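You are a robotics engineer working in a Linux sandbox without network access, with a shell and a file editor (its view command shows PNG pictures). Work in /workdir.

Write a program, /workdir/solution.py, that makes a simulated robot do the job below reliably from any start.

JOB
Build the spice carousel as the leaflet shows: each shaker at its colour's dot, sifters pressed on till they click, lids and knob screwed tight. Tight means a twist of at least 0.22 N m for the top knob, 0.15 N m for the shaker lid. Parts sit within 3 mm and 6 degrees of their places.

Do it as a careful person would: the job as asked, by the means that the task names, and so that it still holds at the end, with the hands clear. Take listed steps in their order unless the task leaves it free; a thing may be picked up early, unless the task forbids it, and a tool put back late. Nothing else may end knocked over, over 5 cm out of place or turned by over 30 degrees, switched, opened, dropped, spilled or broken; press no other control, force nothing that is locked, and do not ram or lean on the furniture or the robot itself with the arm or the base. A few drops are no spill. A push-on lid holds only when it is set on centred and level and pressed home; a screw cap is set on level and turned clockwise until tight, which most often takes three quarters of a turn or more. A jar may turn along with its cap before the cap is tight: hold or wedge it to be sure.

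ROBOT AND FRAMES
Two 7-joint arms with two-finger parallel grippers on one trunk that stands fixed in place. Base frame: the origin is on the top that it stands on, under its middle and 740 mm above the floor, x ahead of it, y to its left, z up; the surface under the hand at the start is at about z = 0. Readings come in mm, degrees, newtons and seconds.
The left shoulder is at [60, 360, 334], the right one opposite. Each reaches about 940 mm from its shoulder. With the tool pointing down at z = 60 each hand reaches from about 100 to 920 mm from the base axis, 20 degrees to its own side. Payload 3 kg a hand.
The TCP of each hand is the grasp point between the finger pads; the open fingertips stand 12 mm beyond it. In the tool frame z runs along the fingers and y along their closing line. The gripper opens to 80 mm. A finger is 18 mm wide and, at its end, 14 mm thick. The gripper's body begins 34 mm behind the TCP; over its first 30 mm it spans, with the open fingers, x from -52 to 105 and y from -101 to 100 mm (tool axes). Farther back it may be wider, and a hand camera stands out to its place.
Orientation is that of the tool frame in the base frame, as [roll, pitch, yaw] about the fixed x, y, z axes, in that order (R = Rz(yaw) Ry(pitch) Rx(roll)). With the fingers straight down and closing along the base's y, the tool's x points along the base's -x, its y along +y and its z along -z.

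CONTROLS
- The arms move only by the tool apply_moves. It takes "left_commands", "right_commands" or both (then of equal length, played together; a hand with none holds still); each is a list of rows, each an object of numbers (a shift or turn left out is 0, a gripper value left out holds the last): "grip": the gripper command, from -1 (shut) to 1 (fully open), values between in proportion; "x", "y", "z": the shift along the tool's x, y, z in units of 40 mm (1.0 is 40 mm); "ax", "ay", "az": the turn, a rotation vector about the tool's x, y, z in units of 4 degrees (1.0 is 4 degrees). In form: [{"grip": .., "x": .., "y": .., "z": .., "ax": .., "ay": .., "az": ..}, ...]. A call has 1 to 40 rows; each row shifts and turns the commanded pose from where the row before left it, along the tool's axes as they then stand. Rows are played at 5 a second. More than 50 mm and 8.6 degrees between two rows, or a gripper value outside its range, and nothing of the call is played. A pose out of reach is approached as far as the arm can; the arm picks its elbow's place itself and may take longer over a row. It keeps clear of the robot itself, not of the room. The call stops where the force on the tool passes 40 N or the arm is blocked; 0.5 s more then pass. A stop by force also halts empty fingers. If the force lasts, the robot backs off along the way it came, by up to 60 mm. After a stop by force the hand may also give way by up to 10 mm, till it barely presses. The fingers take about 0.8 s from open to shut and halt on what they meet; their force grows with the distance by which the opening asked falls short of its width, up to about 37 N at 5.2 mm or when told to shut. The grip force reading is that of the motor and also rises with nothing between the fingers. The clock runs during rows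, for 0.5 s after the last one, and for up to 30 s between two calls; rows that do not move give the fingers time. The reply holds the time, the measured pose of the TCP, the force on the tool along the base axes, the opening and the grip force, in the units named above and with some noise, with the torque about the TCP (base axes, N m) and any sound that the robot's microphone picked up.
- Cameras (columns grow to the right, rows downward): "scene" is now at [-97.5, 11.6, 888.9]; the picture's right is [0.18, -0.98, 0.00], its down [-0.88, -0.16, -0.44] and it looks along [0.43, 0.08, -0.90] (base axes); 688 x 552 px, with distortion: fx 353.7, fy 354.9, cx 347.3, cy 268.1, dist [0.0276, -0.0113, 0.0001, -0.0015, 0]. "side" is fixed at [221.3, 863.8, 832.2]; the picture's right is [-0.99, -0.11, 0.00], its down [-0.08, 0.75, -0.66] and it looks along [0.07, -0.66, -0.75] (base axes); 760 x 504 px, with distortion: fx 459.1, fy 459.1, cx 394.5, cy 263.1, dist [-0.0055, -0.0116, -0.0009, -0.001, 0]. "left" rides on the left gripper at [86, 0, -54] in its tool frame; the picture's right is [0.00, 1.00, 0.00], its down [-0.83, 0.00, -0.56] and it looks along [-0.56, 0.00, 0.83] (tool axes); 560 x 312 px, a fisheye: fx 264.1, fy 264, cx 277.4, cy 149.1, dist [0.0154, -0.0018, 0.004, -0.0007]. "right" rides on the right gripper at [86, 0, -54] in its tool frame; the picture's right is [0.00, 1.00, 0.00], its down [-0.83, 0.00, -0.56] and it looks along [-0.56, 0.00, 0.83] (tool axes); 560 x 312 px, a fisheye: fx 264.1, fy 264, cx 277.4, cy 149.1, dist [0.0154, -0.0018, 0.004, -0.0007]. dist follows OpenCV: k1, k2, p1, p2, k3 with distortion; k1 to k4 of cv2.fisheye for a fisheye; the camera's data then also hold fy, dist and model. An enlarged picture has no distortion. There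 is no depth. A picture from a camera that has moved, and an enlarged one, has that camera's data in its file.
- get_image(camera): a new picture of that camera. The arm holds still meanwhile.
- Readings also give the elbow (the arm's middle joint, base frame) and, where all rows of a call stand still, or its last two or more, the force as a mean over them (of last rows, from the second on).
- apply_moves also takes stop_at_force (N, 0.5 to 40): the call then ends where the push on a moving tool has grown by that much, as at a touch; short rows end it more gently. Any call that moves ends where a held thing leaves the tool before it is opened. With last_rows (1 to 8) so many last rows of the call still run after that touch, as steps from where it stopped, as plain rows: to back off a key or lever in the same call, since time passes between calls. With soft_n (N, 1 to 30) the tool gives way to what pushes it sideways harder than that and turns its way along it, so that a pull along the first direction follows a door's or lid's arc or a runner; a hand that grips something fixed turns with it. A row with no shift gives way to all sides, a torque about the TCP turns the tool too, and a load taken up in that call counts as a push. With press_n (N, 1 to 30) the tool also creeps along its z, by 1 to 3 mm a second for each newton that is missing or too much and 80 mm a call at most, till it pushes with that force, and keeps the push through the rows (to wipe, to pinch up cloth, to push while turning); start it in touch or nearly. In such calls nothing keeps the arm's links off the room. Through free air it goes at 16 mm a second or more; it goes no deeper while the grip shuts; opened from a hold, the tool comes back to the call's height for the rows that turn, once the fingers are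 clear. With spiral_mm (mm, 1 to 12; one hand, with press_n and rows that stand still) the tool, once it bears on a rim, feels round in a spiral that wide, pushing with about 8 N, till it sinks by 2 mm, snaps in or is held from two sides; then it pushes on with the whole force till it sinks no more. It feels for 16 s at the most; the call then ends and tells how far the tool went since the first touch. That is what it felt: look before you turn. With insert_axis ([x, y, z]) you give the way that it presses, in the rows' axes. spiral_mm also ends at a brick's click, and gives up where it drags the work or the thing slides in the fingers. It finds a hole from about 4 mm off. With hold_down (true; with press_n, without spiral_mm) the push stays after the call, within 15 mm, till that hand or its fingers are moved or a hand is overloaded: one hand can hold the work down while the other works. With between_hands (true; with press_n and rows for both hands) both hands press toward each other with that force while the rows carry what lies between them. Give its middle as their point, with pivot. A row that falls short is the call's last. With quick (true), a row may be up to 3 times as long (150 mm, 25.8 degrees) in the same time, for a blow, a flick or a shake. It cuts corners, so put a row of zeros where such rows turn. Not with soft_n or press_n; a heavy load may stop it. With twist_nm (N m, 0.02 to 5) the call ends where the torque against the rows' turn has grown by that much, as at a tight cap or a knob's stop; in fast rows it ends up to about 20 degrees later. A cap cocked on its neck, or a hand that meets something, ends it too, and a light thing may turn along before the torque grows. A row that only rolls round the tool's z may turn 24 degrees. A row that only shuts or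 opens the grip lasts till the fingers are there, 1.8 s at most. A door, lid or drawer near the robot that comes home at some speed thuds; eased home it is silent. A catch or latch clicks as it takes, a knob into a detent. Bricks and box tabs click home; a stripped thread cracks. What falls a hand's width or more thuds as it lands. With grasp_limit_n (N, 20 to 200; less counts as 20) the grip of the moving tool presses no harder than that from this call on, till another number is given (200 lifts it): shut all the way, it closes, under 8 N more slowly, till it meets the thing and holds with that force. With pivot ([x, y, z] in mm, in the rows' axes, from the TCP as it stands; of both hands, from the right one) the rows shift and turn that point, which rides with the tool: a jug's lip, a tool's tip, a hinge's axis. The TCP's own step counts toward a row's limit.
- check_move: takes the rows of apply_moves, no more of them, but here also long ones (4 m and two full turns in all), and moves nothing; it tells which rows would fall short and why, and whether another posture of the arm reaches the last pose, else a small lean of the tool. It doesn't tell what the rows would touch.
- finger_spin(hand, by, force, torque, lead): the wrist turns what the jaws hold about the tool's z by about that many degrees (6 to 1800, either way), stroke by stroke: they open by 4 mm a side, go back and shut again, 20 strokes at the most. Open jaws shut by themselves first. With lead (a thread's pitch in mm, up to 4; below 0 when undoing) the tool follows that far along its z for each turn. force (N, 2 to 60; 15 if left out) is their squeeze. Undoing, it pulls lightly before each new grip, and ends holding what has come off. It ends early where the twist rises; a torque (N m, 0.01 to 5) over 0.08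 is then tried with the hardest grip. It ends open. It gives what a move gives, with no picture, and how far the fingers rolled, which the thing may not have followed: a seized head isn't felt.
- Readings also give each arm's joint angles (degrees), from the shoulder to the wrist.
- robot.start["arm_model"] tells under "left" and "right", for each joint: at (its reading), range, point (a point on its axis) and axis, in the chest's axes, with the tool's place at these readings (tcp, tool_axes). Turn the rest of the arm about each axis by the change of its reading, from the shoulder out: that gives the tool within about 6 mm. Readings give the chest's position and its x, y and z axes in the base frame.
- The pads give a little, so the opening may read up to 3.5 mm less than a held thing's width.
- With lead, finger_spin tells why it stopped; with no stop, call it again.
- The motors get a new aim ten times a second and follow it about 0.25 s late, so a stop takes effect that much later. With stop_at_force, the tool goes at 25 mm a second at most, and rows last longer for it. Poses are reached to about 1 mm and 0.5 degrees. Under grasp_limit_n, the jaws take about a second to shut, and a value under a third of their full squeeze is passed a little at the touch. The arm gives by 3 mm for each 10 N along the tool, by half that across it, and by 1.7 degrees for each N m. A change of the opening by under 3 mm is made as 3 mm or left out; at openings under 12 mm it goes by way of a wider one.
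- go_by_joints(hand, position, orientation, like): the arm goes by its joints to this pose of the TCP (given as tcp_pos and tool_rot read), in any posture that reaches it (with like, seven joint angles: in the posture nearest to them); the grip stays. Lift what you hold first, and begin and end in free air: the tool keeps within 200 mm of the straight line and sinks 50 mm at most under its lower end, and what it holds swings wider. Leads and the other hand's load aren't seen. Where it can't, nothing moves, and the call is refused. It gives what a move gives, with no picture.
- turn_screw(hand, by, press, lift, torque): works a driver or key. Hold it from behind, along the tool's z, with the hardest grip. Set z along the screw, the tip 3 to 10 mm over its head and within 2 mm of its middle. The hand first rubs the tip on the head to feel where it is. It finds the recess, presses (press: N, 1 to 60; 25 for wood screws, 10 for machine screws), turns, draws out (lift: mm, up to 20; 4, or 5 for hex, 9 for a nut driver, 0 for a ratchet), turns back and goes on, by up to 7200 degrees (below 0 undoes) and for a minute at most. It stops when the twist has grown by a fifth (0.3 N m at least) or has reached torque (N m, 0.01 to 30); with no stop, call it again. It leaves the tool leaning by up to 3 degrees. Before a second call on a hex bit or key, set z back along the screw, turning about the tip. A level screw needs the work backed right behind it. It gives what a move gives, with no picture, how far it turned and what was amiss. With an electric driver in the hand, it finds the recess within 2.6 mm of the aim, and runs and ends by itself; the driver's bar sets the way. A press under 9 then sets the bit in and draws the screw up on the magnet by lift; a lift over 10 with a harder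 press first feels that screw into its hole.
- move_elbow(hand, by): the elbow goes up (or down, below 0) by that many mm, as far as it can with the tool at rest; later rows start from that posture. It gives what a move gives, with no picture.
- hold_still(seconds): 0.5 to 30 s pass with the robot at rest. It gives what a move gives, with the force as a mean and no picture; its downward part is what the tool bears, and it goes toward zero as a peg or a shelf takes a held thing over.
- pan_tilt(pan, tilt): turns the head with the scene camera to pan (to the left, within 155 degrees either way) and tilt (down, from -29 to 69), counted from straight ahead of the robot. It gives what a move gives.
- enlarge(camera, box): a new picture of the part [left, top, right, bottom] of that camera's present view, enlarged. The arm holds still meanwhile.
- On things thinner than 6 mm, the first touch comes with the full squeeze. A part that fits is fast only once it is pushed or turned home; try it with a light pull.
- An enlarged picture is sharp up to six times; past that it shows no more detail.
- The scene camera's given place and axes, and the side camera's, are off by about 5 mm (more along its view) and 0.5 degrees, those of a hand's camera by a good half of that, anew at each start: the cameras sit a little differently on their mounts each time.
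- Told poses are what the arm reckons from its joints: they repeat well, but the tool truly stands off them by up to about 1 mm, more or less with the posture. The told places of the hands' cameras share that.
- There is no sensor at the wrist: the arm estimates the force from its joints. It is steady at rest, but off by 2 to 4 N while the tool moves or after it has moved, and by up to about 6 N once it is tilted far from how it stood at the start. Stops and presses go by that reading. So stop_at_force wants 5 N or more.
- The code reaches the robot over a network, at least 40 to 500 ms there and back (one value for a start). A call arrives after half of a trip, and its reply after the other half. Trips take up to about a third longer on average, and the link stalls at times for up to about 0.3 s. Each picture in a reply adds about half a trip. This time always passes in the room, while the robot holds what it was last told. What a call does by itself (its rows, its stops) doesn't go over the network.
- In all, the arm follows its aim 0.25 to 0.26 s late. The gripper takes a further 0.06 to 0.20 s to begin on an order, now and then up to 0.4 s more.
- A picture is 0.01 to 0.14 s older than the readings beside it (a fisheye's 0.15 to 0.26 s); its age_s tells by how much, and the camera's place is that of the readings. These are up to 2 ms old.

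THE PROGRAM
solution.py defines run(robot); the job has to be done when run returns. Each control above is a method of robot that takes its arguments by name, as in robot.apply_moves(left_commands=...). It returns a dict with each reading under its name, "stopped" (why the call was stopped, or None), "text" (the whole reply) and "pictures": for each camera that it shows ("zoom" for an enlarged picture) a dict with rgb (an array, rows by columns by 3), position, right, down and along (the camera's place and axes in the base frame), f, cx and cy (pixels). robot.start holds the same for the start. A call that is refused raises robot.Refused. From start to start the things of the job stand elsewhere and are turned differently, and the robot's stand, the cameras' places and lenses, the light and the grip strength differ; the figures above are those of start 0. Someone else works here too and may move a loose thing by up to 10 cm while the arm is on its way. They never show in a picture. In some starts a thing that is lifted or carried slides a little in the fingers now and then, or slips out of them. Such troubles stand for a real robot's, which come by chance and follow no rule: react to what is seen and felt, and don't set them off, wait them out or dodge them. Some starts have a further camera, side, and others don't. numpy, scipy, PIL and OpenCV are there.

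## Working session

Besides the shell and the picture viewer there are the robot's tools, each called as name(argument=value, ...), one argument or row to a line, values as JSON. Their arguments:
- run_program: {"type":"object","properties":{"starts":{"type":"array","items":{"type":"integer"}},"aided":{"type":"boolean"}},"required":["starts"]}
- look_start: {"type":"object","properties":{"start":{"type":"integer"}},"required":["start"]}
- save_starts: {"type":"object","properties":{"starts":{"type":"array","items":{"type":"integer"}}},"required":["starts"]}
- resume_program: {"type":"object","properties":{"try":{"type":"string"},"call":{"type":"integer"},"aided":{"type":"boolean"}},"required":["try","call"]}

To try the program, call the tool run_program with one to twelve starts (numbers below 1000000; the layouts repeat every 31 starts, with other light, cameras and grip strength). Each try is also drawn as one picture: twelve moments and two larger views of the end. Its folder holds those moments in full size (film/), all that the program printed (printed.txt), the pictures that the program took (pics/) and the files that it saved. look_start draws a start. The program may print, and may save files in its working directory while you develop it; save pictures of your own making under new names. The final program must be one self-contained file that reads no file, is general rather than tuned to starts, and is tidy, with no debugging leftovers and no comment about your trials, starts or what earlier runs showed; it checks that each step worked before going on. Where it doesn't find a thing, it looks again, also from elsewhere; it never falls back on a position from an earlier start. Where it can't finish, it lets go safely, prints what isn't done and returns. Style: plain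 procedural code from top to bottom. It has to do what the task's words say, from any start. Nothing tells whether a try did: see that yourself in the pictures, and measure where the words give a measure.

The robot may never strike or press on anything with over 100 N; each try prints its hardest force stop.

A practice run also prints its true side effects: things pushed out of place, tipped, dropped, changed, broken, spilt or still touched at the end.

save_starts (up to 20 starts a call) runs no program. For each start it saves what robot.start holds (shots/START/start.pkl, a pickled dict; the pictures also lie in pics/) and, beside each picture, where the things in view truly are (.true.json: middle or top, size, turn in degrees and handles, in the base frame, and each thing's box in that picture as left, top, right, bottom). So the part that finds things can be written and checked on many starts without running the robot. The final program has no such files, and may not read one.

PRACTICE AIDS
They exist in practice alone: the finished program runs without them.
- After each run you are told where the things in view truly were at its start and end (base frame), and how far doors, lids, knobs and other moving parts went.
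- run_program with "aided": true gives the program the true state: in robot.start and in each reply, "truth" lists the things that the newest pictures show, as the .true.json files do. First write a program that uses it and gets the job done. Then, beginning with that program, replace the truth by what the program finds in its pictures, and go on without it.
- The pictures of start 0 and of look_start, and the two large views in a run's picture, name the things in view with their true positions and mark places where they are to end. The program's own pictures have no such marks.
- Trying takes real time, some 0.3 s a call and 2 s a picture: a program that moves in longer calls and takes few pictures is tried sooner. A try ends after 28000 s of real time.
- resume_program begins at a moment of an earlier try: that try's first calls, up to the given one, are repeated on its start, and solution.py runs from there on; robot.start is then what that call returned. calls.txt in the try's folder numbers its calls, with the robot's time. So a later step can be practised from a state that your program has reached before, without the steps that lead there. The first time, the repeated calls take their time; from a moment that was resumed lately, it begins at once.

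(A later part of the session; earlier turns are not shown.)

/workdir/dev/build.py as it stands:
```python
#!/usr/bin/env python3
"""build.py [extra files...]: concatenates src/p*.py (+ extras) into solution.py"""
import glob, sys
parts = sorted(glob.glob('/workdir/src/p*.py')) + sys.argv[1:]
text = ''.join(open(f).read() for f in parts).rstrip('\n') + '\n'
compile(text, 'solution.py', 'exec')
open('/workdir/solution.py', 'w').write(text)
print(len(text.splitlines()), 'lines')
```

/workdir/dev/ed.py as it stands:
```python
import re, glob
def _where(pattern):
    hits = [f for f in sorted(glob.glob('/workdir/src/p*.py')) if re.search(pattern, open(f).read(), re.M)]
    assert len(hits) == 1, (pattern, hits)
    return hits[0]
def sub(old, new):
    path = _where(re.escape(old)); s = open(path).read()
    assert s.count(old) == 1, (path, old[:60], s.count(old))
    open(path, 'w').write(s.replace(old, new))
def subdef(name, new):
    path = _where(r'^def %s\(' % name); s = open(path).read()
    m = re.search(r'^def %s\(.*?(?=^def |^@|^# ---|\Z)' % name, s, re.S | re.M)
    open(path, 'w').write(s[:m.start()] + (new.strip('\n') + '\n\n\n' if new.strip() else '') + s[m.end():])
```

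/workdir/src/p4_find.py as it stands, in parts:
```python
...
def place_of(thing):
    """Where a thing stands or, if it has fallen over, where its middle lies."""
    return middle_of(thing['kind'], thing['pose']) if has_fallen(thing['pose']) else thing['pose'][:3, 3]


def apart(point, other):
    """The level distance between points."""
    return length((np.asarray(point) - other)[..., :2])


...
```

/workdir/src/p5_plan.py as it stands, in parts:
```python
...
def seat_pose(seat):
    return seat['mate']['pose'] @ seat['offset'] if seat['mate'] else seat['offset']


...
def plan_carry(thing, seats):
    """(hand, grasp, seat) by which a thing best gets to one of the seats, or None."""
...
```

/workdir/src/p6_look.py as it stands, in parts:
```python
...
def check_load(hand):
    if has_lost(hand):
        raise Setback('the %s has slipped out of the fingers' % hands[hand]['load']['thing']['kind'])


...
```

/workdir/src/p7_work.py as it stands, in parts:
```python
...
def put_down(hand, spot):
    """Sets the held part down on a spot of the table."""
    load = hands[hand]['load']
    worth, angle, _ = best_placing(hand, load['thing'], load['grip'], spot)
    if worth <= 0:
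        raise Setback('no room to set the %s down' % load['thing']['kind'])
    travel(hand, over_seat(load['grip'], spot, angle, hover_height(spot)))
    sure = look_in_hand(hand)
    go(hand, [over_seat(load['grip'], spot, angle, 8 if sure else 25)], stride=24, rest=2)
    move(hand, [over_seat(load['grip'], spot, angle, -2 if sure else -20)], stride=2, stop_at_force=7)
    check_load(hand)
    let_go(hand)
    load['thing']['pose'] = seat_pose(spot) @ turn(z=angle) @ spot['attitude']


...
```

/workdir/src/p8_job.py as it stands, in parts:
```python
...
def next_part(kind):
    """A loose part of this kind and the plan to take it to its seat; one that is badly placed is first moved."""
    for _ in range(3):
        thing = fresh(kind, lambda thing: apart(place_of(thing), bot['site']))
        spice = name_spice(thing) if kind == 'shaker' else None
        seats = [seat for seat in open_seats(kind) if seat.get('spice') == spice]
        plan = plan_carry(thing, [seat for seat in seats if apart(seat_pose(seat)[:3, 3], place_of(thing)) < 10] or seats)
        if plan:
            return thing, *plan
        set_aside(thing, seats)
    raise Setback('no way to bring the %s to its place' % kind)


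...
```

```bash
cd /workdir && python3 - <<'E'
exec(open('/workdir/dev/ed.py').read())
sub("-2 if sure else -20)], stride=2, stop_at_force=7)","-2 if sure else -20)], stride=1, stop_at_force=7)")
sub("""        plan = plan_carry(thing, [seat for seat in seats if apart(seat_pose(seat)[:3, 3], place_of(thing)) < 10] or seats)
""","""        beneath = [seat for seat in seats if apart(seat_pose(seat)[:3, 3], place_of(thing)) < 10]
        plan = plan_carry(thing, beneath or seats)
""")
E
grep -h -c '' runs/*/printed.txt | wc -l; grep -H 'slipped\|sit in the fingers' runs/*/printed.txt | sed 's#runs/##; s#/printed.txt##; s/has slipped out of the fingers/SLIP/' | cut -c1-100; grep -H 'left the tool' runs/*/log.txt | sed 's#runs/##; s#/log.txt##' | cut -c1-150
```

```text
106
017_start4:313 s: the sleeve SLIP
017_start4:723 s: the shaker SLIP
018_start5:346 s: the ring does not sit in the fingers as it should
023_start0:442 s: the ring SLIP
024_start34:    raise Setback('the %s SLIP' % hands[hand]['load']['thing']['kind'])
024_start34:<run_path>.Setback: the sifter SLIP
025_start3:    raise Setback('the %s SLIP' % hands[hand]['load']['thing']['kind'])
025_start3:<run_path>.Setback: the sifter SLIP
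026_start13:222 s: the ring SLIP
026_start13:743 s: the knob SLIP
026_start13:816 s: the knob SLIP
026_start13:893 s: the knob SLIP
026_start3:269 s: the ring SLIP
026_start3:338 s: the rack SLIP
028_start13:274 s: the knob SLIP
028_start7:224 s: the sleeve SLIP
028_start9:875 s: the shaker SLIP
030_start9:876 s: the shaker SLIP
031_start0:959 s: the shaker SLIP
034_start7:254 s: the shaker SLIP
034_start9:661 s: the rack does not sit in the fingers as it should
035_start4:970 s: the shaker SLIP
036_start34:456 s: the sleeve SLIP
036_start34:558 s: the sleeve SLIP
036_start36:668 s: the ring SLIP
036_start36:1216 s: the shaker SLIP
036_start37:1207 s: the sifter SLIP
040_start102:397 s: the knob SLIP
040_start63:1204 s: the shaker SLIP
041_start17:766 s: the rack does not sit in the fingers as it should
017_start4: 313.4 c228      . ght hand): the held thing left the tool ['heard: thud', 'stopped (right hand): the held thing left the tool; the command
017_start4: 723.3 c466      . row 3 (right hand): the held thing left the tool ['heard: thud'] (581.1 -333.6 222.3 h194.2 l12.0) F [1.9, -1.1, -0.1] M
023_start0: 441.6 c294      . row 2 (right hand): the held thing left the tool ['heard: thud'] (176.7 153.0 119.4 h179.8 l-11.9) F [-1.7, -2.5, 1.4] M
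025_start3: 404.6 c298    . row 5 (left hand): the held thing left the tool  (303.3 123.9 138.3 h51.4 l27.5) F [-0.5, 0.4, 1.2] M [0.09, -0.01, 0.0] g
026_start13: 222.3 c150      . row 5 (right hand): the held thing left the tool  (197.3 239.9 81.7 h-49.8 l12.1) F [0.1, -1.0, -0.1] M [0.09, 0.02, 0.
026_start13: 892.9 c555      . row 2 (right hand): the held thing left the tool  (453.8 -126.8 125.9 h-49.8 l0.1) F [-1.0, 0.4, 0.1] M [-0.13, -0.06, 
026_start3: 268.6 c204      . row 5 (right hand): the held thing left the tool  (187.2 164.8 82.9 h260.0 l-0.0) F [-2.3, -1.3, 0.3] M [0.26, -0.12, -0
026_start3: 337.5 c261      . ft hand): the held thing left the tool ['stopped (left hand): the held thing left the tool; the commanded pose is now th
028_start13: 274.5 c165    . row 4 (right hand): the held thing left the tool  (509.0 119.3 67.5 h190.3 l0.1) F [0.1, 0.2, -0.8] M [0.02, -0.04, 0.0] 
028_start7: 223.7 c126    . row 5 (left hand): the held thing left the tool  (507.1 254.6 124.3 h170.1 l0.1) F [-1.1, -0.4, 0.2] M [0.26, -0.06, -0.07
028_start9: 874.7 c440     . row 5 (right hand): the held thing left the tool  (445.2 -40.9 147.2 h210.6 l12.1) F [-1.2, -0.7, 0.1] M [0.12, -0.16, -0
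030_start9: 876.0 c439     . row 5 (right hand): the held thing left the tool  (445.0 -40.5 147.0 h210.6 l12.0) F [-1.1, 0.4, 0.6] M [0.06, -0.19, -0.
031_start0: 959.3 c503     . row 4 (right hand): the held thing left the tool ['heard: thud'] (504.9 -307.4 255.9 h200.7 l12.2) F [-0.9, -1.5, -0.4] M
034_start7: 253.5 c124     . row 5 (right hand): the held thing left the tool  (496.0 96.5 132.3 h210.5 l-0.2) F [2.2, -0.6, -1.5] M [0.12, 0.27, 0.2]
035_start4: 970.5 c508     . row 5 (right hand): the held thing left the tool  (582.5 -336.4 146.6 h204.7 l12.0) F [3.1, -1.2, -0.2] M [0.14, 0.3, -0.
036_start34: 456.3 c220     . row 5 (left hand): the held thing left the tool  (456.4 299.9 124.5 h170.1 l0.2) F [-0.4, 0.6, -0.4] M [-0.04, -0.1, -0.
036_start34: 558.4 c266      . row 5 (left hand): the held thing left the tool  (416.0 497.7 75.0 h158.4 l24.8) F [-0.9, 1.4, -1.6] M [-0.12, -0.2, -0
036_start36: 667.9 c287     . row 5 (right hand): the held thing left the tool  (449.0 303.0 84.3 h200.1 l0.1) F [0.7, 0.1, -0.3] M [-0.01, 0.19, 0.03
036_start36:1216.3 c539     . row 5 (right hand): the held thing left the tool  (481.1 -180.8 147.3 h205.5 l11.7) F [1.5, 0.7, 0.7] M [-0.01, 0.33, -0
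036_start37:1207.3 c544     . row 5 (left hand): the held thing left the tool  (438.9 292.4 73.7 h99.9 l12.0) F [-1.3, 0.4, -0.3] M [-0.1, -0.08, 0.08
040_start102: 396.9 c173      . row 4 (right hand): the held thing left the tool ['heard: thud'] (452.8 195.6 194.2 h40.2 l-24.7) F [0.6, 0.8, 0.1] M 
040_start63:1203.8 c538     . row 5 (right hand): the held thing left the tool  (539.6 -131.6 133.1 h204.5 l12.0) F [0.7, -0.7, -2.2] M [0.05, 0.05, -
```

```bash
cd /workdir && ls src dev && python3 dev/build.py && wc -l solution.py && awk 'length>121' solution.py | wc -l && (python3 -m pyflakes solution.py 2>&1 | head; true)
```

```text
dev:
base0.py
build.py
debug.py
ed.py
ev
exp1.py
exp2.py
exp3.py
exp4.py
exp5.py
exp6.py
explib.py
fake.py
meas.py
mk
off.py
p
pa.py
pb.py
probe1.py
probe2.py
probe3.py
probe_self.py
probe_stuck.py
scantest.py
show

src:
p0_head.py
p1_geom.py
p2_vision.py
p3_robot.py
p4_find.py
p5_plan.py
p6_look.py
p7_work.py
p8_job.py
2123 lines
2123 solution.py
0
python3.13: No module named pyflakes
```

```bash
cd /workdir && sed -n 1,520p solution.py
```

```text
"""Builds the spice carousel: foot, glide ring, rack, sleeve, knob, shakers, sifters, lids.

Lengths are mm and angles degrees. A pose is a 4 x 4 matrix in the base frame; a part's own
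frame lies in the middle of its underside.
"""
import functools
import itertools

import cv2
import numpy as np
from scipy import ndimage
from scipy.optimize import least_squares
from scipy.spatial.transform import Rotation

HANDS = ('left', 'right')

# Each part as upright prisms: (half the straight side, corner radius, bottom, top).
BODY = {
    'foot': [(0, 64, 0, 14.3), (0, 5, 14.3, 143), (0, 4, 143, 156)],
    'ring': [(0, 26, 0, 9)],
    'rack': [(0, 107.8, 0, 30), (0, 15, 30, 62)],
    'sleeve': [(0, 13, 0, 60)],
    'knob': [(0, 17, 0, 24)],
    'shaker': [(15.5, 6.5, 0, 58), (0, 18, 58, 75.5), (0, 15, 75.5, 83)],
    'sifter': [(0, 18, 0, 10)],
    'lid': [(0, 21.8, 0, 24.8)],
}
# Round edges that show in pictures: (radius, height).
RIMS = {
    'foot': [(63.3, 12.9), (61.5, 14.3), (63.7, 1)],
    'ring': [(26, 8.1), (25.1, 9), (5.3, 8.1), (6.1, 9), (26, 0.7)],
    'rack': [(107.8, 30), (14.9, 61.3), (14.1, 62.1), (5.5, 61.3), (6.3, 62.1)],
    'sleeve': [(13, 59.2), (12.1, 60), (5.5, 59.2), (6.3, 60), (13, 0.7)],
    'knob': [(17, 22.8), (15.7, 24.1), (17, 0.8)],
    'shaker': [(14.9, 82.3), (14.2, 83.1), (12.5, 83.1), (18, 74.7), (16.8, 75.8), (18, 63.2)],
    'sifter': [(18, 8.7), (16.8, 10), (18, 0.5), (2, 10)],
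    'lid': [(21.6, 23.9), (20.5, 24.8), (21.8, 0.5)],
}
# Colours on circles round a part's axis: (radius, height, brightness, warmth) against the table's.
# Large parts come first, as a piece of one may look like a small one. A third circle needs the exact place.
LOOKS = {
    'rack': [(40, 30, (0.6, 2.6), (0.45, 1.3))],
    'foot': [(45, 14.3, (0.6, 2.0), (0.1, 0.45))],
    'shaker': [(6, 76, (0.2, 2.4), (0.45, 4)), (16, 75, (0.6, 3.5), (0.05, 1.2))],
    'ring': [(18, 9, (1.25, 3.5), (0.1, 0.45)), (9, 9, (1.25, 3.5), (0.1, 0.45)), (23, 9, (1.25, 3.5), (0.1, 0.45))],
    'sifter': [(5, 10, (1.25, 3.5), (0.1, 0.45)), (14.5, 10, (1.25, 3.5), (0.1, 0.45)), (0.3, 10, (0, 1.1), (-4, 4))],
    'knob': [(10, 24, (0.45, 2.6), (0, 0.5)), (5, 24, (0.45, 2.6), (0, 0.5)), (0.3, 24, (0.65, 3), (-0.1, 0.5))],
    'lid': [(14, 24.8, (0, 1.3), (0.05, 0.5)), (18.5, 24.8, (0, 1.1), (0.05, 0.5))],
    'sleeve': [(9.5, 60, (0, 1.3), (0.05, 0.5)), (2.5, 60, (0, 0.5), (-4, 4))],
}
RADIUS = {kind: 1.414 * prisms[0][0] + prisms[0][1] for kind, prisms in BODY.items()}
HEIGHT = {kind: prisms[-1][3] for kind, prisms in BODY.items()}
SYMMETRY = dict.fromkeys(BODY, 0) | {'shaker': 90, 'rack': 72}
# The spices' colours: of a label's bands against its white, and of a dot against the rack's wood.
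BANDS = {'paprika': (0.96, 0.51, 0.04), 'oregano': (0.18, 0.6, 0.1), 'garlic': (0.98, 0.84, 0.04),
         'chilli': (0.78, 0.12, 0.06), 'cumin': (0.45, 0.26, 0.06)}
DOTS = {'paprika': (1.12, 0.69, 0.25), 'oregano': (0.32, 0.84, 0.36), 'garlic': (1.16, 1.15, 0.2),
        'chilli': (0.94, 0.27, 0.26), 'cumin': (0.56, 0.41, 0.25)}
COUNT = dict.fromkeys(BODY, 1) | {'shaker': 5, 'sifter': 5, 'lid': 5}

# Where the fingers take each part: (height, width).
GRIP = {'foot': (128, 10), 'ring': (13.5, 51), 'rack': (58, 29.5), 'sleeve': (54, 25), 'knob': (16, 33.5),
        'shaker': (76, 35.5), 'sifter': (14.5, 35.5), 'lid': (22, 43)}
# The parts that can come to lie on their sides, and how far along them the fingers then take them.
LYING_GRIP = {'shaker': 78.5, 'sleeve': 54, 'lid': 29, 'knob': 28.5}
# The leaflet's steps in their order. For each part: the one that bears it, the height of its seat
# on that, how far above the seat it first meets something, how far above it may be let go, and the
# leans that suit the hand. For threads: pitch, length in degrees, twist to apply, longest stroke.
SLIGHT, OUTWARDS = (0, -12, 12, -25, 25), (12, 20, 28)
ANY_LEAN, RIGHTING = SLIGHT + (-35, 31, -45, 45, -50), (25, 31, -45, -50, 12, -35)
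FIT = {
    'ring': dict(on='foot', seat=14.3, meets=142, rests=122, leans=SLIGHT),
    'rack': dict(on='foot', seat=23.3, meets=133, rests=50, leans=SLIGHT),
    'sleeve': dict(on='rack', seat=62, meets=71, rests=0, leans=SLIGHT),
    'knob': dict(on='sleeve', seat=60, meets=11.5, rests=8, leans=(0, 12),
                 pitch=1.25, thread=2160, torque=0.38, stroke=240),
    'shaker': dict(on='rack', seat=6, meets=24, rests=0, leans=OUTWARDS),
    'sifter': dict(on='shaker', seat=75.5, meets=7.5, rests=3, leans=OUTWARDS),
    'lid': dict(on='sifter', seat=-11, meets=21, rests=4.4, leans=OUTWARDS + (-12, -20),
                pitch=2.5, thread=540, torque=0.28, stroke=100),
}
POCKET_RADIUS, DOT_RADIUS = 66.1, 98.4
SHOULDER = 63.2                              # of a shaker, below its neck
LEAFLET_SLOPE = 61
ELBOW_ROOM = 115                             # round a part, within which others may hinder the hand
WRIST_GIVE, ARM_GIVE = 1.7, 0.3              # degrees for each N m, mm for each N
LOWEST_OVER_ROD = 125.5                      # of the TCP, with the palm clear of the rod's tip
PATIENCE = 1500                              # seconds, after which a step is not tried anew
TABLE_X, TABLE_Y = (-40, 820), (-700, 900)   # where parts are looked for
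PARK = {'left': ((290, 700, 400), 240), 'right': ((430, -330, 400), 180)}

# The hand camera's nominal place in the tool frame.
CAMERA_PLACE, CAMERA_TURN = (86.4, 0, -54.35), (-34.25, 0, 90.08)

bot = {}      # the robot, its newest readings and what is known of the table
hands = {}    # for each hand: its arm, camera, commanded pose and what it holds
things = []   # the parts that have been found
room = []     # the walls, the leaflet and other fixed obstacles
trunk = []    # the robot's mast and the pillars of its arms


class Setback(Exception):
    """A step has not worked and has to be tried anew."""


# ---------------------------------------------------------------- geometry

def shift(x=0.0, y=0.0, z=0.0):
    pose = np.eye(4)
    pose[:3, 3] = x, y, z
    return pose


def turn(x=0.0, y=0.0, z=0.0):
    """The pose that turns by this rotation vector."""
    pose = np.eye(4)
    pose[:3, :3] = cv2.Rodrigues(np.radians([x, y, z], dtype=float))[0]
    return pose


def pose_of(position, angles):
    pose = shift(*position)
    pose[:3, :3] = Rotation.from_euler('xyz', angles, degrees=True).as_matrix()
    return pose


def inverse(pose):
    back = np.eye(4)
    back[:3, :3] = pose[:3, :3].T
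    back[:3, 3] = -pose[:3, 3] @ pose[:3, :3]
    return back


def carry(pose, points):
    """Points of the pose's own frame, in the frame that the pose is given in."""
    return np.asarray(points, float) @ pose[:3, :3].T + pose[:3, 3]


def rotation_vector(pose):
    return Rotation.from_matrix(pose[:3, :3]).as_rotvec(degrees=True)


def length(vectors):
    return np.sqrt(np.sum(np.square(vectors), axis=-1))


def unit(vectors):
    return vectors / (length(vectors)[..., None] + 1e-12)


def wrap(angle, period=360):
    return (angle + period / 2) % period - period / 2


def bearing(vector):
    return np.degrees(np.arctan2(vector[1], vector[0]))


def towards(angle):
    """Level unit vectors with these bearings."""
    angle = np.radians(angle)
    return np.stack([np.cos(angle), np.sin(angle), 0 * angle], -1)


def tilt_of(pose):
    return np.degrees(np.arccos(np.clip(pose[2, 2], -1, 1)))


def has_fallen(pose):
    return tilt_of(pose) > 45


def upright(pose):
    return shift(*pose[:3, 3]) @ turn(z=bearing(pose[:3, 0]))


def middle_of(kind, pose):
    return carry(pose, [0, 0, HEIGHT[kind] / 2])


def lying_pose(kind, point, angle):
    """A part on its side with its middle over the point and its top towards the angle."""
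    return shift(*point[:2], sum(BODY[kind][0][:2])) @ turn(z=angle) @ turn(y=90) @ shift(z=-HEIGHT[kind] / 2)


def spun(pose, centre, angle):
    """The pose, turned about the vertical through a point."""
    return shift(*centre[:2]) @ turn(z=angle) @ shift(-centre[0], -centre[1]) @ pose


def hand_pose(position, heading, lean=0.0):
    """Fingers down, the camera's side towards the heading and, with lean, lowered."""
    return shift(*position) @ turn(z=heading) @ turn(x=180) @ turn(y=-lean)


def heading_of(pose):
    return bearing(pose[:3, 1]) + 90


def lean_of(pose):
    return np.degrees(np.arctan2(-pose[2, 0], -pose[2, 2]))


def solid(pose, low, high, radius=0.0):
    """A box between two corners, its upright edges rounded outwards by the radius."""
    low, high = np.array(low, float), np.array(high, float)
    return inverse(pose @ shift(*(low + high) / 2)), np.abs(high - low) / 2, radius


def part_solids(kind, pose):
    return [solid(pose, (-half, -half, bottom), (half, half, top), radius)
            for half, radius, bottom, top in BODY[kind]]


def distance(points, solids):
    """Each point's distance from the nearest solid, negative inside it."""
    nearest = np.full(np.shape(points)[:-1], 1e3)
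    for into, half, radius in solids:
        out = np.abs(carry(into, points)) - half
        x, y, z = out[..., 0], out[..., 1], out[..., 2]
        side = np.hypot(np.maximum(x, 0), np.maximum(y, 0)) + np.minimum(np.maximum(x, y), 0) - radius
        away = np.hypot(np.maximum(side, 0), np.maximum(z, 0)) + np.minimum(np.maximum(side, z), 0)
        nearest = np.minimum(nearest, away)
    return nearest


def hand_boxes(gap):
    """The fingers, palm, cable box, camera and wrist as pairs of corners in the tool frame."""
    boxes = [((-23, -101, -46), (23, 101, -34)), ((-30, -101, -105), (30, 101, -46)),
             ((-52, -17, -82), (-30, 17, -45)), ((74, -17, -82), (104, 17, -52)),
             ((88, -17, -52), (96, 17, -50)), ((30, -10, -98), (82, 10, -68)),
             ((-46, -92, -200), (46, 46, -105))]
    for side in (-1, 1):
        for thick, back, front in ((14, 0, 12), (19, -12, 0), (26, -34, -12)):
            boxes.append(((-9.5, side * gap / 2, back), (9.5, side * (gap / 2 + thick), front)))
    return boxes


def hand_solids(pose, gap):
    return [solid(pose, low, high) for low, high in hand_boxes(gap)]


def outline(half, radius, count):
    """Points and tangents round a square with rounded corners, or round a circle."""
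    normal = towards((np.arange(count) + 0.5) * 360 / count)
    points, tangents = radius * normal + half * np.sign(normal), np.cross([0, 0, 1], normal)
    if half:
        sides = towards(np.arange(4) * 90.0).repeat(count, 0)
        along = np.cross([0, 0, 1], sides)
        steps = np.tile(np.linspace(-half, half, count), 4)[:, None]
        points = np.vstack([points, (half + radius) * sides + steps * along])
        tangents = np.vstack([tangents, along])
    return points, tangents


# ---------------------------------------------------------------- measuring in pictures

def project(picture, points):
    seen = carry(inverse(picture['camera']), points)
    return seen[..., :2] / np.maximum(seen[..., 2:], 1.0) * picture['f'] + picture['centre']


def sample(image, pixels):
    """The image's values at these pixels; zero outside."""
    flat = pixels.reshape(-1, 2).astype(np.float32)
    count = len(flat)
    flat = np.resize(flat, (count // 1000 + 1, 1000, 2))
    values = cv2.remap(image, flat, None, cv2.INTER_LINEAR)
    return values.reshape(flat.shape[0] * 1000, -1)[:count].reshape(pixels.shape[:-1] + image.shape[2:])


def inside(picture, pixels, border=3):
    size = np.array(picture['rgb'].shape[1::-1])
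    return np.all((pixels > border) & (pixels < size - 1 - border), axis=-1)


def edge_field(rgb):
    """Edge strength with its direction as a doubled angle, so that either contrast counts alike."""
    smooth = cv2.GaussianBlur(np.sqrt(rgb.astype(np.float32) + 4), (0, 0), 1.0)
    across, down = cv2.Sobel(smooth, -1, 1, 0) / 8, cv2.Sobel(smooth, -1, 0, 1) / 8
    field = np.dstack([(across ** 2 - down ** 2).sum(2), (2 * across * down).sum(2)])
    return field / (np.sqrt(length(field))[..., None] + 1e-6)


def levelled(field):
    """The field with strong and faint edges brought near to each other."""
    return field / (length(field)[..., None] + 0.15)


def doubled(normals):
    return np.stack([normals[..., 0] ** 2 - normals[..., 1] ** 2, 2 * normals[..., 0] * normals[..., 1]], -1)


def visible(picture, points, solids):
    """Which points lie in the picture with nothing between them and the camera."""
    way = picture['camera'][:3, 3] - points
    reach = np.minimum(1.2 * 1.19 ** np.arange(29), length(way)[:, None] - 30)
    along = points[:, None] + unit(way)[:, None] * reach[..., None]
    return inside(picture, project(picture, points)) & (distance(along, solids).min(1) > -0.45)


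def part_edges(kind, eye):
    """Points and tangents of a part's edges as seen from the eye, all in its own frame."""
    pieces = []
    for radius, height in RIMS[kind]:
        points, tangents = outline(0, radius, int(np.clip(4 * radius, 12, 120)))
        pieces.append((points + [0, 0, height], tangents))
    for half, radius, bottom, top in BODY[kind]:
        if top - bottom > 11 and kind != 'rack':
            heights = np.linspace(bottom + 2, top - 2, int(min(top - bottom, 60) / 1.5))[:, None]
            for *corner, side in itertools.product({-half, half}, {-half, half}, [0], (-1, 1)):
                way = (eye - corner)[:2]
                graze = towards(bearing(way) + side * np.degrees(np.arccos(radius / max(length(way), radius))))
                if length(way) > 1.5 * radius and np.all(graze * corner >= 0):
                    pieces.append((corner + radius * graze + heights * [0, 0, 1], 0 * heights + [0, 0, 1]))
    if kind == 'shaker':
        for height in (1.0, 58):
            points, tangents = outline(15.5, 6.5, 16)
            pieces.append((points + [0, 0, height], tangents))
        for height in (38, 48.7):
            points, tangents = outline(14, 8, 16)
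            pieces.append((points[16:] + [0, 0, height], tangents[16:]))
    if kind == 'rack':
        for pocket in range(5):
            for (points, tangents), radius in ((outline(18.2, 5, 14), POCKET_RADIUS), (outline(0, 6.3, 12), DOT_RADIUS)):
                place = turn(z=72 * pocket) @ shift(radius, 0, 30)
                pieces.append((carry(place, points), tangents @ place[:3, :3].T))
    return np.vstack([piece[0] for piece in pieces]), np.vstack([piece[1] for piece in pieces])


def edges_in_view(picture, kind, pose, others=()):
    """The edges that nothing hides, without the pieces of rims that are seen end on."""
    eye = carry(inverse(pose), picture['camera'][:3, 3])
    points, tangents = part_edges(kind, eye)
    shown = visible(picture, carry(pose, points), part_solids(kind, pose) + picture['hand'] + list(others))
    shown &= np.abs(np.sum(tangents * unit(eye - points) * [1, 1, 0], 1)) < 0.85
    return points[shown], tangents[shown]


def image_edges(picture, pose, points, tangents):
    """Pixels and image normals of edge points."""
    pixels = project(picture, carry(pose, points))
    along = unit(project(picture, carry(pose, points + 0.05 * tangents)) - pixels)
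    return pixels, along[:, ::-1] * [1, -1]


def agreement(picture, pose, edges):
    """From 0 to 1: how much of the edges shows where the pose has it."""
    if len(edges[0]) < 12:
        return 0.0
    pixels, normals = image_edges(picture, pose, *edges)
    field = sample(levelled(picture['field']), pixels)
    return float(np.mean(np.sum(field * doubled(normals), -1)))


def coarse_match(picture, edges, poses, axes, reach):
    """The best of the poses, each slid up to reach along the two axes, and its worth."""
    centre = carry(poses[0], edges[0].mean(0))
    scale = picture['f'] / length(centre - picture['camera'][:3, 3])
    step = max(reach / 14, 1.5 / scale)
    blurred = cv2.GaussianBlur(levelled(picture['field']), (0, 0), 0.5 * step * scale)
    steps = np.arange(-np.ceil(reach / step), np.ceil(reach / step) + 1) * step
    slides = np.array([pair for pair in itertools.product(steps, steps) if length(pair) <= reach + step]) @ axes
    points, tangents = (values[::len(values) // 250 + 1] for values in edges)
    best = (-1, poses[0])
    for pose in poses:
        normals = image_edges(picture, pose, points, tangents)[1]
        pixels = project(picture, carry(pose, points) + slides[:, None])
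        worth = np.sum(sample(blurred, pixels) * doubled(normals), -1).mean(1)
        if worth.max() > best[0]:
            best = (worth.max(), shift(*slides[worth.argmax()]) @ pose)
    return best[1], step


def nudged(pose, middle, change):
    """The pose shifted by the first three values and turned about the middle by the last three."""
    return shift(*(middle + change[:3])) @ turn(*change[3:]) @ shift(*-middle) @ pose


def refine(views, pose, freedom, start=1.0):
    """Draws the pose onto the edges of (picture, edges) pairs.

    Each row of freedom is a shift and turn by which the pose may plausibly be wrong;
    start is how far from their places the edges are first looked for.
    """
    middle = carry(pose, np.vstack([edges[0] for _, edges in views]).mean(0))
    freedom = np.array(freedom, float)
    amount = np.zeros(len(freedom))
    taps = np.linspace(-2.5, 2.5, 21)
    for width in np.r_[np.geomspace(start, 0.12, 9), 0.12, 0.12, 0.12]:
        normal_matrix, pull = np.eye(len(amount)), -amount
        for picture, edges in views:
            now = nudged(pose, middle, amount @ freedom)
            pixels, normals = image_edges(picture, now, *edges)
            slopes = np.stack([np.sum((project(picture, carry(nudged(now, middle, 0.01 * row), edges[0])) - pixels)
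                                      * normals, -1) / 0.01 for row in freedom], 1)
            spread = max(1.3, width * picture['f'] / length(middle - picture['camera'][:3, 3]))
            field = sample(picture['field'], pixels[:, None] + spread * taps[:, None] * normals[:, None])
            strength = np.maximum(2 * np.sum(field * doubled(normals)[:, None], -1) - length(field), 0)
            weights = strength ** 2 * np.exp(-taps ** 2 / 2)
            offsets = spread * (weights @ taps) / (weights.sum(1) + 1e-9)
            trust = weights.max(1) / (weights.max(1) + 0.12 ** 2) / (2 * spread) ** 2
            normal_matrix = normal_matrix + slopes.T @ (trust[:, None] * slopes)
            pull = pull + slopes.T @ (trust * offsets) * 1.4
        amount = amount + np.linalg.solve(normal_matrix, pull)
    return nudged(pose, middle, amount @ freedom)


def resting_freedom(kind, pose):
    """The ways in which a part that rests on something level may be off."""
    rows = [[10, 0, 0, 0, 0, 0], [0, 10, 0, 0, 0, 0], [0, 0, 1, 0, 0, 0]]
    if SYMMETRY[kind]:
        rows.append([0, 0, 0, *10 * pose[:3, 2]])
    if has_fallen(pose):
        rows.append([0, 0, 0, 0, 0, 10])
    return rows


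def match_part(picture, kind, guess, reach, swing=0, others=(), riders=()):
    """A resting part's pose within reach and swing of the guess, and how well it agrees.

    The other solids hide it from where they are; the riders move along with it.
    """
    def edges_at(pose):
        moved = [(into @ guess @ inverse(pose), half, radius) for into, half, radius in riders]
        return edges_in_view(picture, kind, pose, [*others, *moved])

    pose, edges = guess, edges_at(guess)
    for _ in range(3):
        if len(edges[0]) < 12:
            return guess, 0.0
        turns = np.linspace(-swing, swing, 2 * int(swing / max(reach / 8, 1.5) + 0.99) + 1)
        poses = [pose @ turn(z=angle) for angle in turns]
        pose, step = coarse_match(picture, edges, poses, np.eye(3)[:2], reach)
        edges = edges_at(pose)
        if reach < 6:
            break
        reach, swing = 2 * step, min(swing, 6)
    if len(edges[0]) < 12:
        return guess, 0.0
    pose = refine([(picture, edges)], pose, resting_freedom(kind, guess), max(step, 0.5))
    return pose, agreement(picture, pose, edges)


# ---------------------------------------------------------------- talking to the robot

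def call(control, **arguments):
    reply = getattr(bot['robot'], control)(**arguments)
    bot.update(reply)
    bot['heard'] += ''.join(line for line in reply['text'].splitlines() if line.startswith('heard'))
    return reply


def tool(hand):
    return pose_of(bot[hand + '_tcp_pos'], bot[hand + '_tool_rot'])


def gap_of(hand):
    return bot[hand + '_finger_gap']


def push_of(hand):
    """The force with which the tool bears down."""
    return bot[hand + '_wrist_force'][2]


def joints_of(hand):
    return np.array(bot[hand + '_joint angles'])


def set_up(robot):
    for store in (bot, hands, things, room, trunk):
        store.clear()
    bot.update(robot.start, robot=robot, heard='', head_error=np.eye(4), site=None, barred=[], last_seen=np.zeros(3))
    base, chest = np.eye(4), np.array(bot['chest position'], float)
    trunk.extend([solid(base, (0, 0, 0), (0, 0, 48), 49), solid(base, (-45, -26, 48), (45, 26, 88)),
                  solid(base, (-110, -26, 88), (75, 26, 110)),
                  solid(shift(8, 0, 110) @ turn(y=-9), (0, 0, 0), (0, 0, 520), 18)])
    for hand in HANDS:
        model = bot['arm_model'][hand]
        flange = shift(*(chest + model['tcp']))
        flange[:3, :3] = Rotation.from_matrix(np.transpose(model['tool_axes'])).as_matrix()
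        hands[hand] = dict(at=np.array(model['at']), limits=np.array(model['range']), flange=flange,
                           points=chest + model['point'], axes=unit(np.array(model['axis'])),
                           shoulder=chest + model['point'][0], lens=robot.start['pictures'][hand],
                           mount=np.zeros(6), aim=tool(hand), load=None)
        hands[hand]['parked'] = arm_solids(hand, posture(hand, hand_pose(*PARK[hand]))[0])
        pillar = shift(*hands[hand]['shoulder'][:2]) @ shift(-5)
        trunk.extend([solid(pillar, (0, 0, 0), (0, 0, 140), 114), solid(pillar, (0, 0, 140), (0, 0, 400), 95)])


def forward(hand, joints):
    """The tool's pose at these joint angles, and a point and the axis of each joint."""
    arm = hands[hand]
    turns = Rotation.from_rotvec(arm['axes'] * (joints - arm['at'])[:, None], degrees=True).as_matrix()
    pose, points, axes = np.eye(4), np.zeros((7, 3)), np.zeros((7, 3))
    for index in range(7):
        points[index] = carry(pose, arm['points'][index])
        axes[index] = pose[:3, :3] @ arm['axes'][index]
        pose[:3, :3] = pose[:3, :3] @ turns[index]
        pose[:3, 3] = points[index] - pose[:3, :3] @ arm['points'][index]
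    return pose @ arm['flange'], points, axes


def posture(hand, pose, near=None):
    """Joint angles for a pose with the elbow up, and the degrees left to the nearest joint limit."""
    arm = hands[hand]
    if near is None:
        swing = bearing(pose[:3, 3] - arm['shoulder'])
        roll = np.sign(arm['axes'][6, 2]) * wrap(heading_of(pose) - swing - 180)
        near = [np.sign(arm['axes'][0, 2]) * swing, 10, 0, 120, 0, 50, roll]
    joints, free = np.array(near, float), [0, 1, 3, 4, 5, 6]
    for _ in range(30):
        now, points, axes = forward(hand, joints)
        error = np.r_[pose[:3, 3] - now[:3, 3], 300 * cv2.Rodrigues(pose[:3, :3] @ now[:3, :3].T)[0].ravel()]
        if length(error) < 0.5:
            middle = arm['limits'][6].mean()
            joints[6] = middle + wrap(joints[6] - middle)
            spare = np.minimum(joints - arm['limits'][:, 0], arm['limits'][:, 1] - joints)
            return joints, min(spare.min(), (joints[3] - 40) / 2)
```

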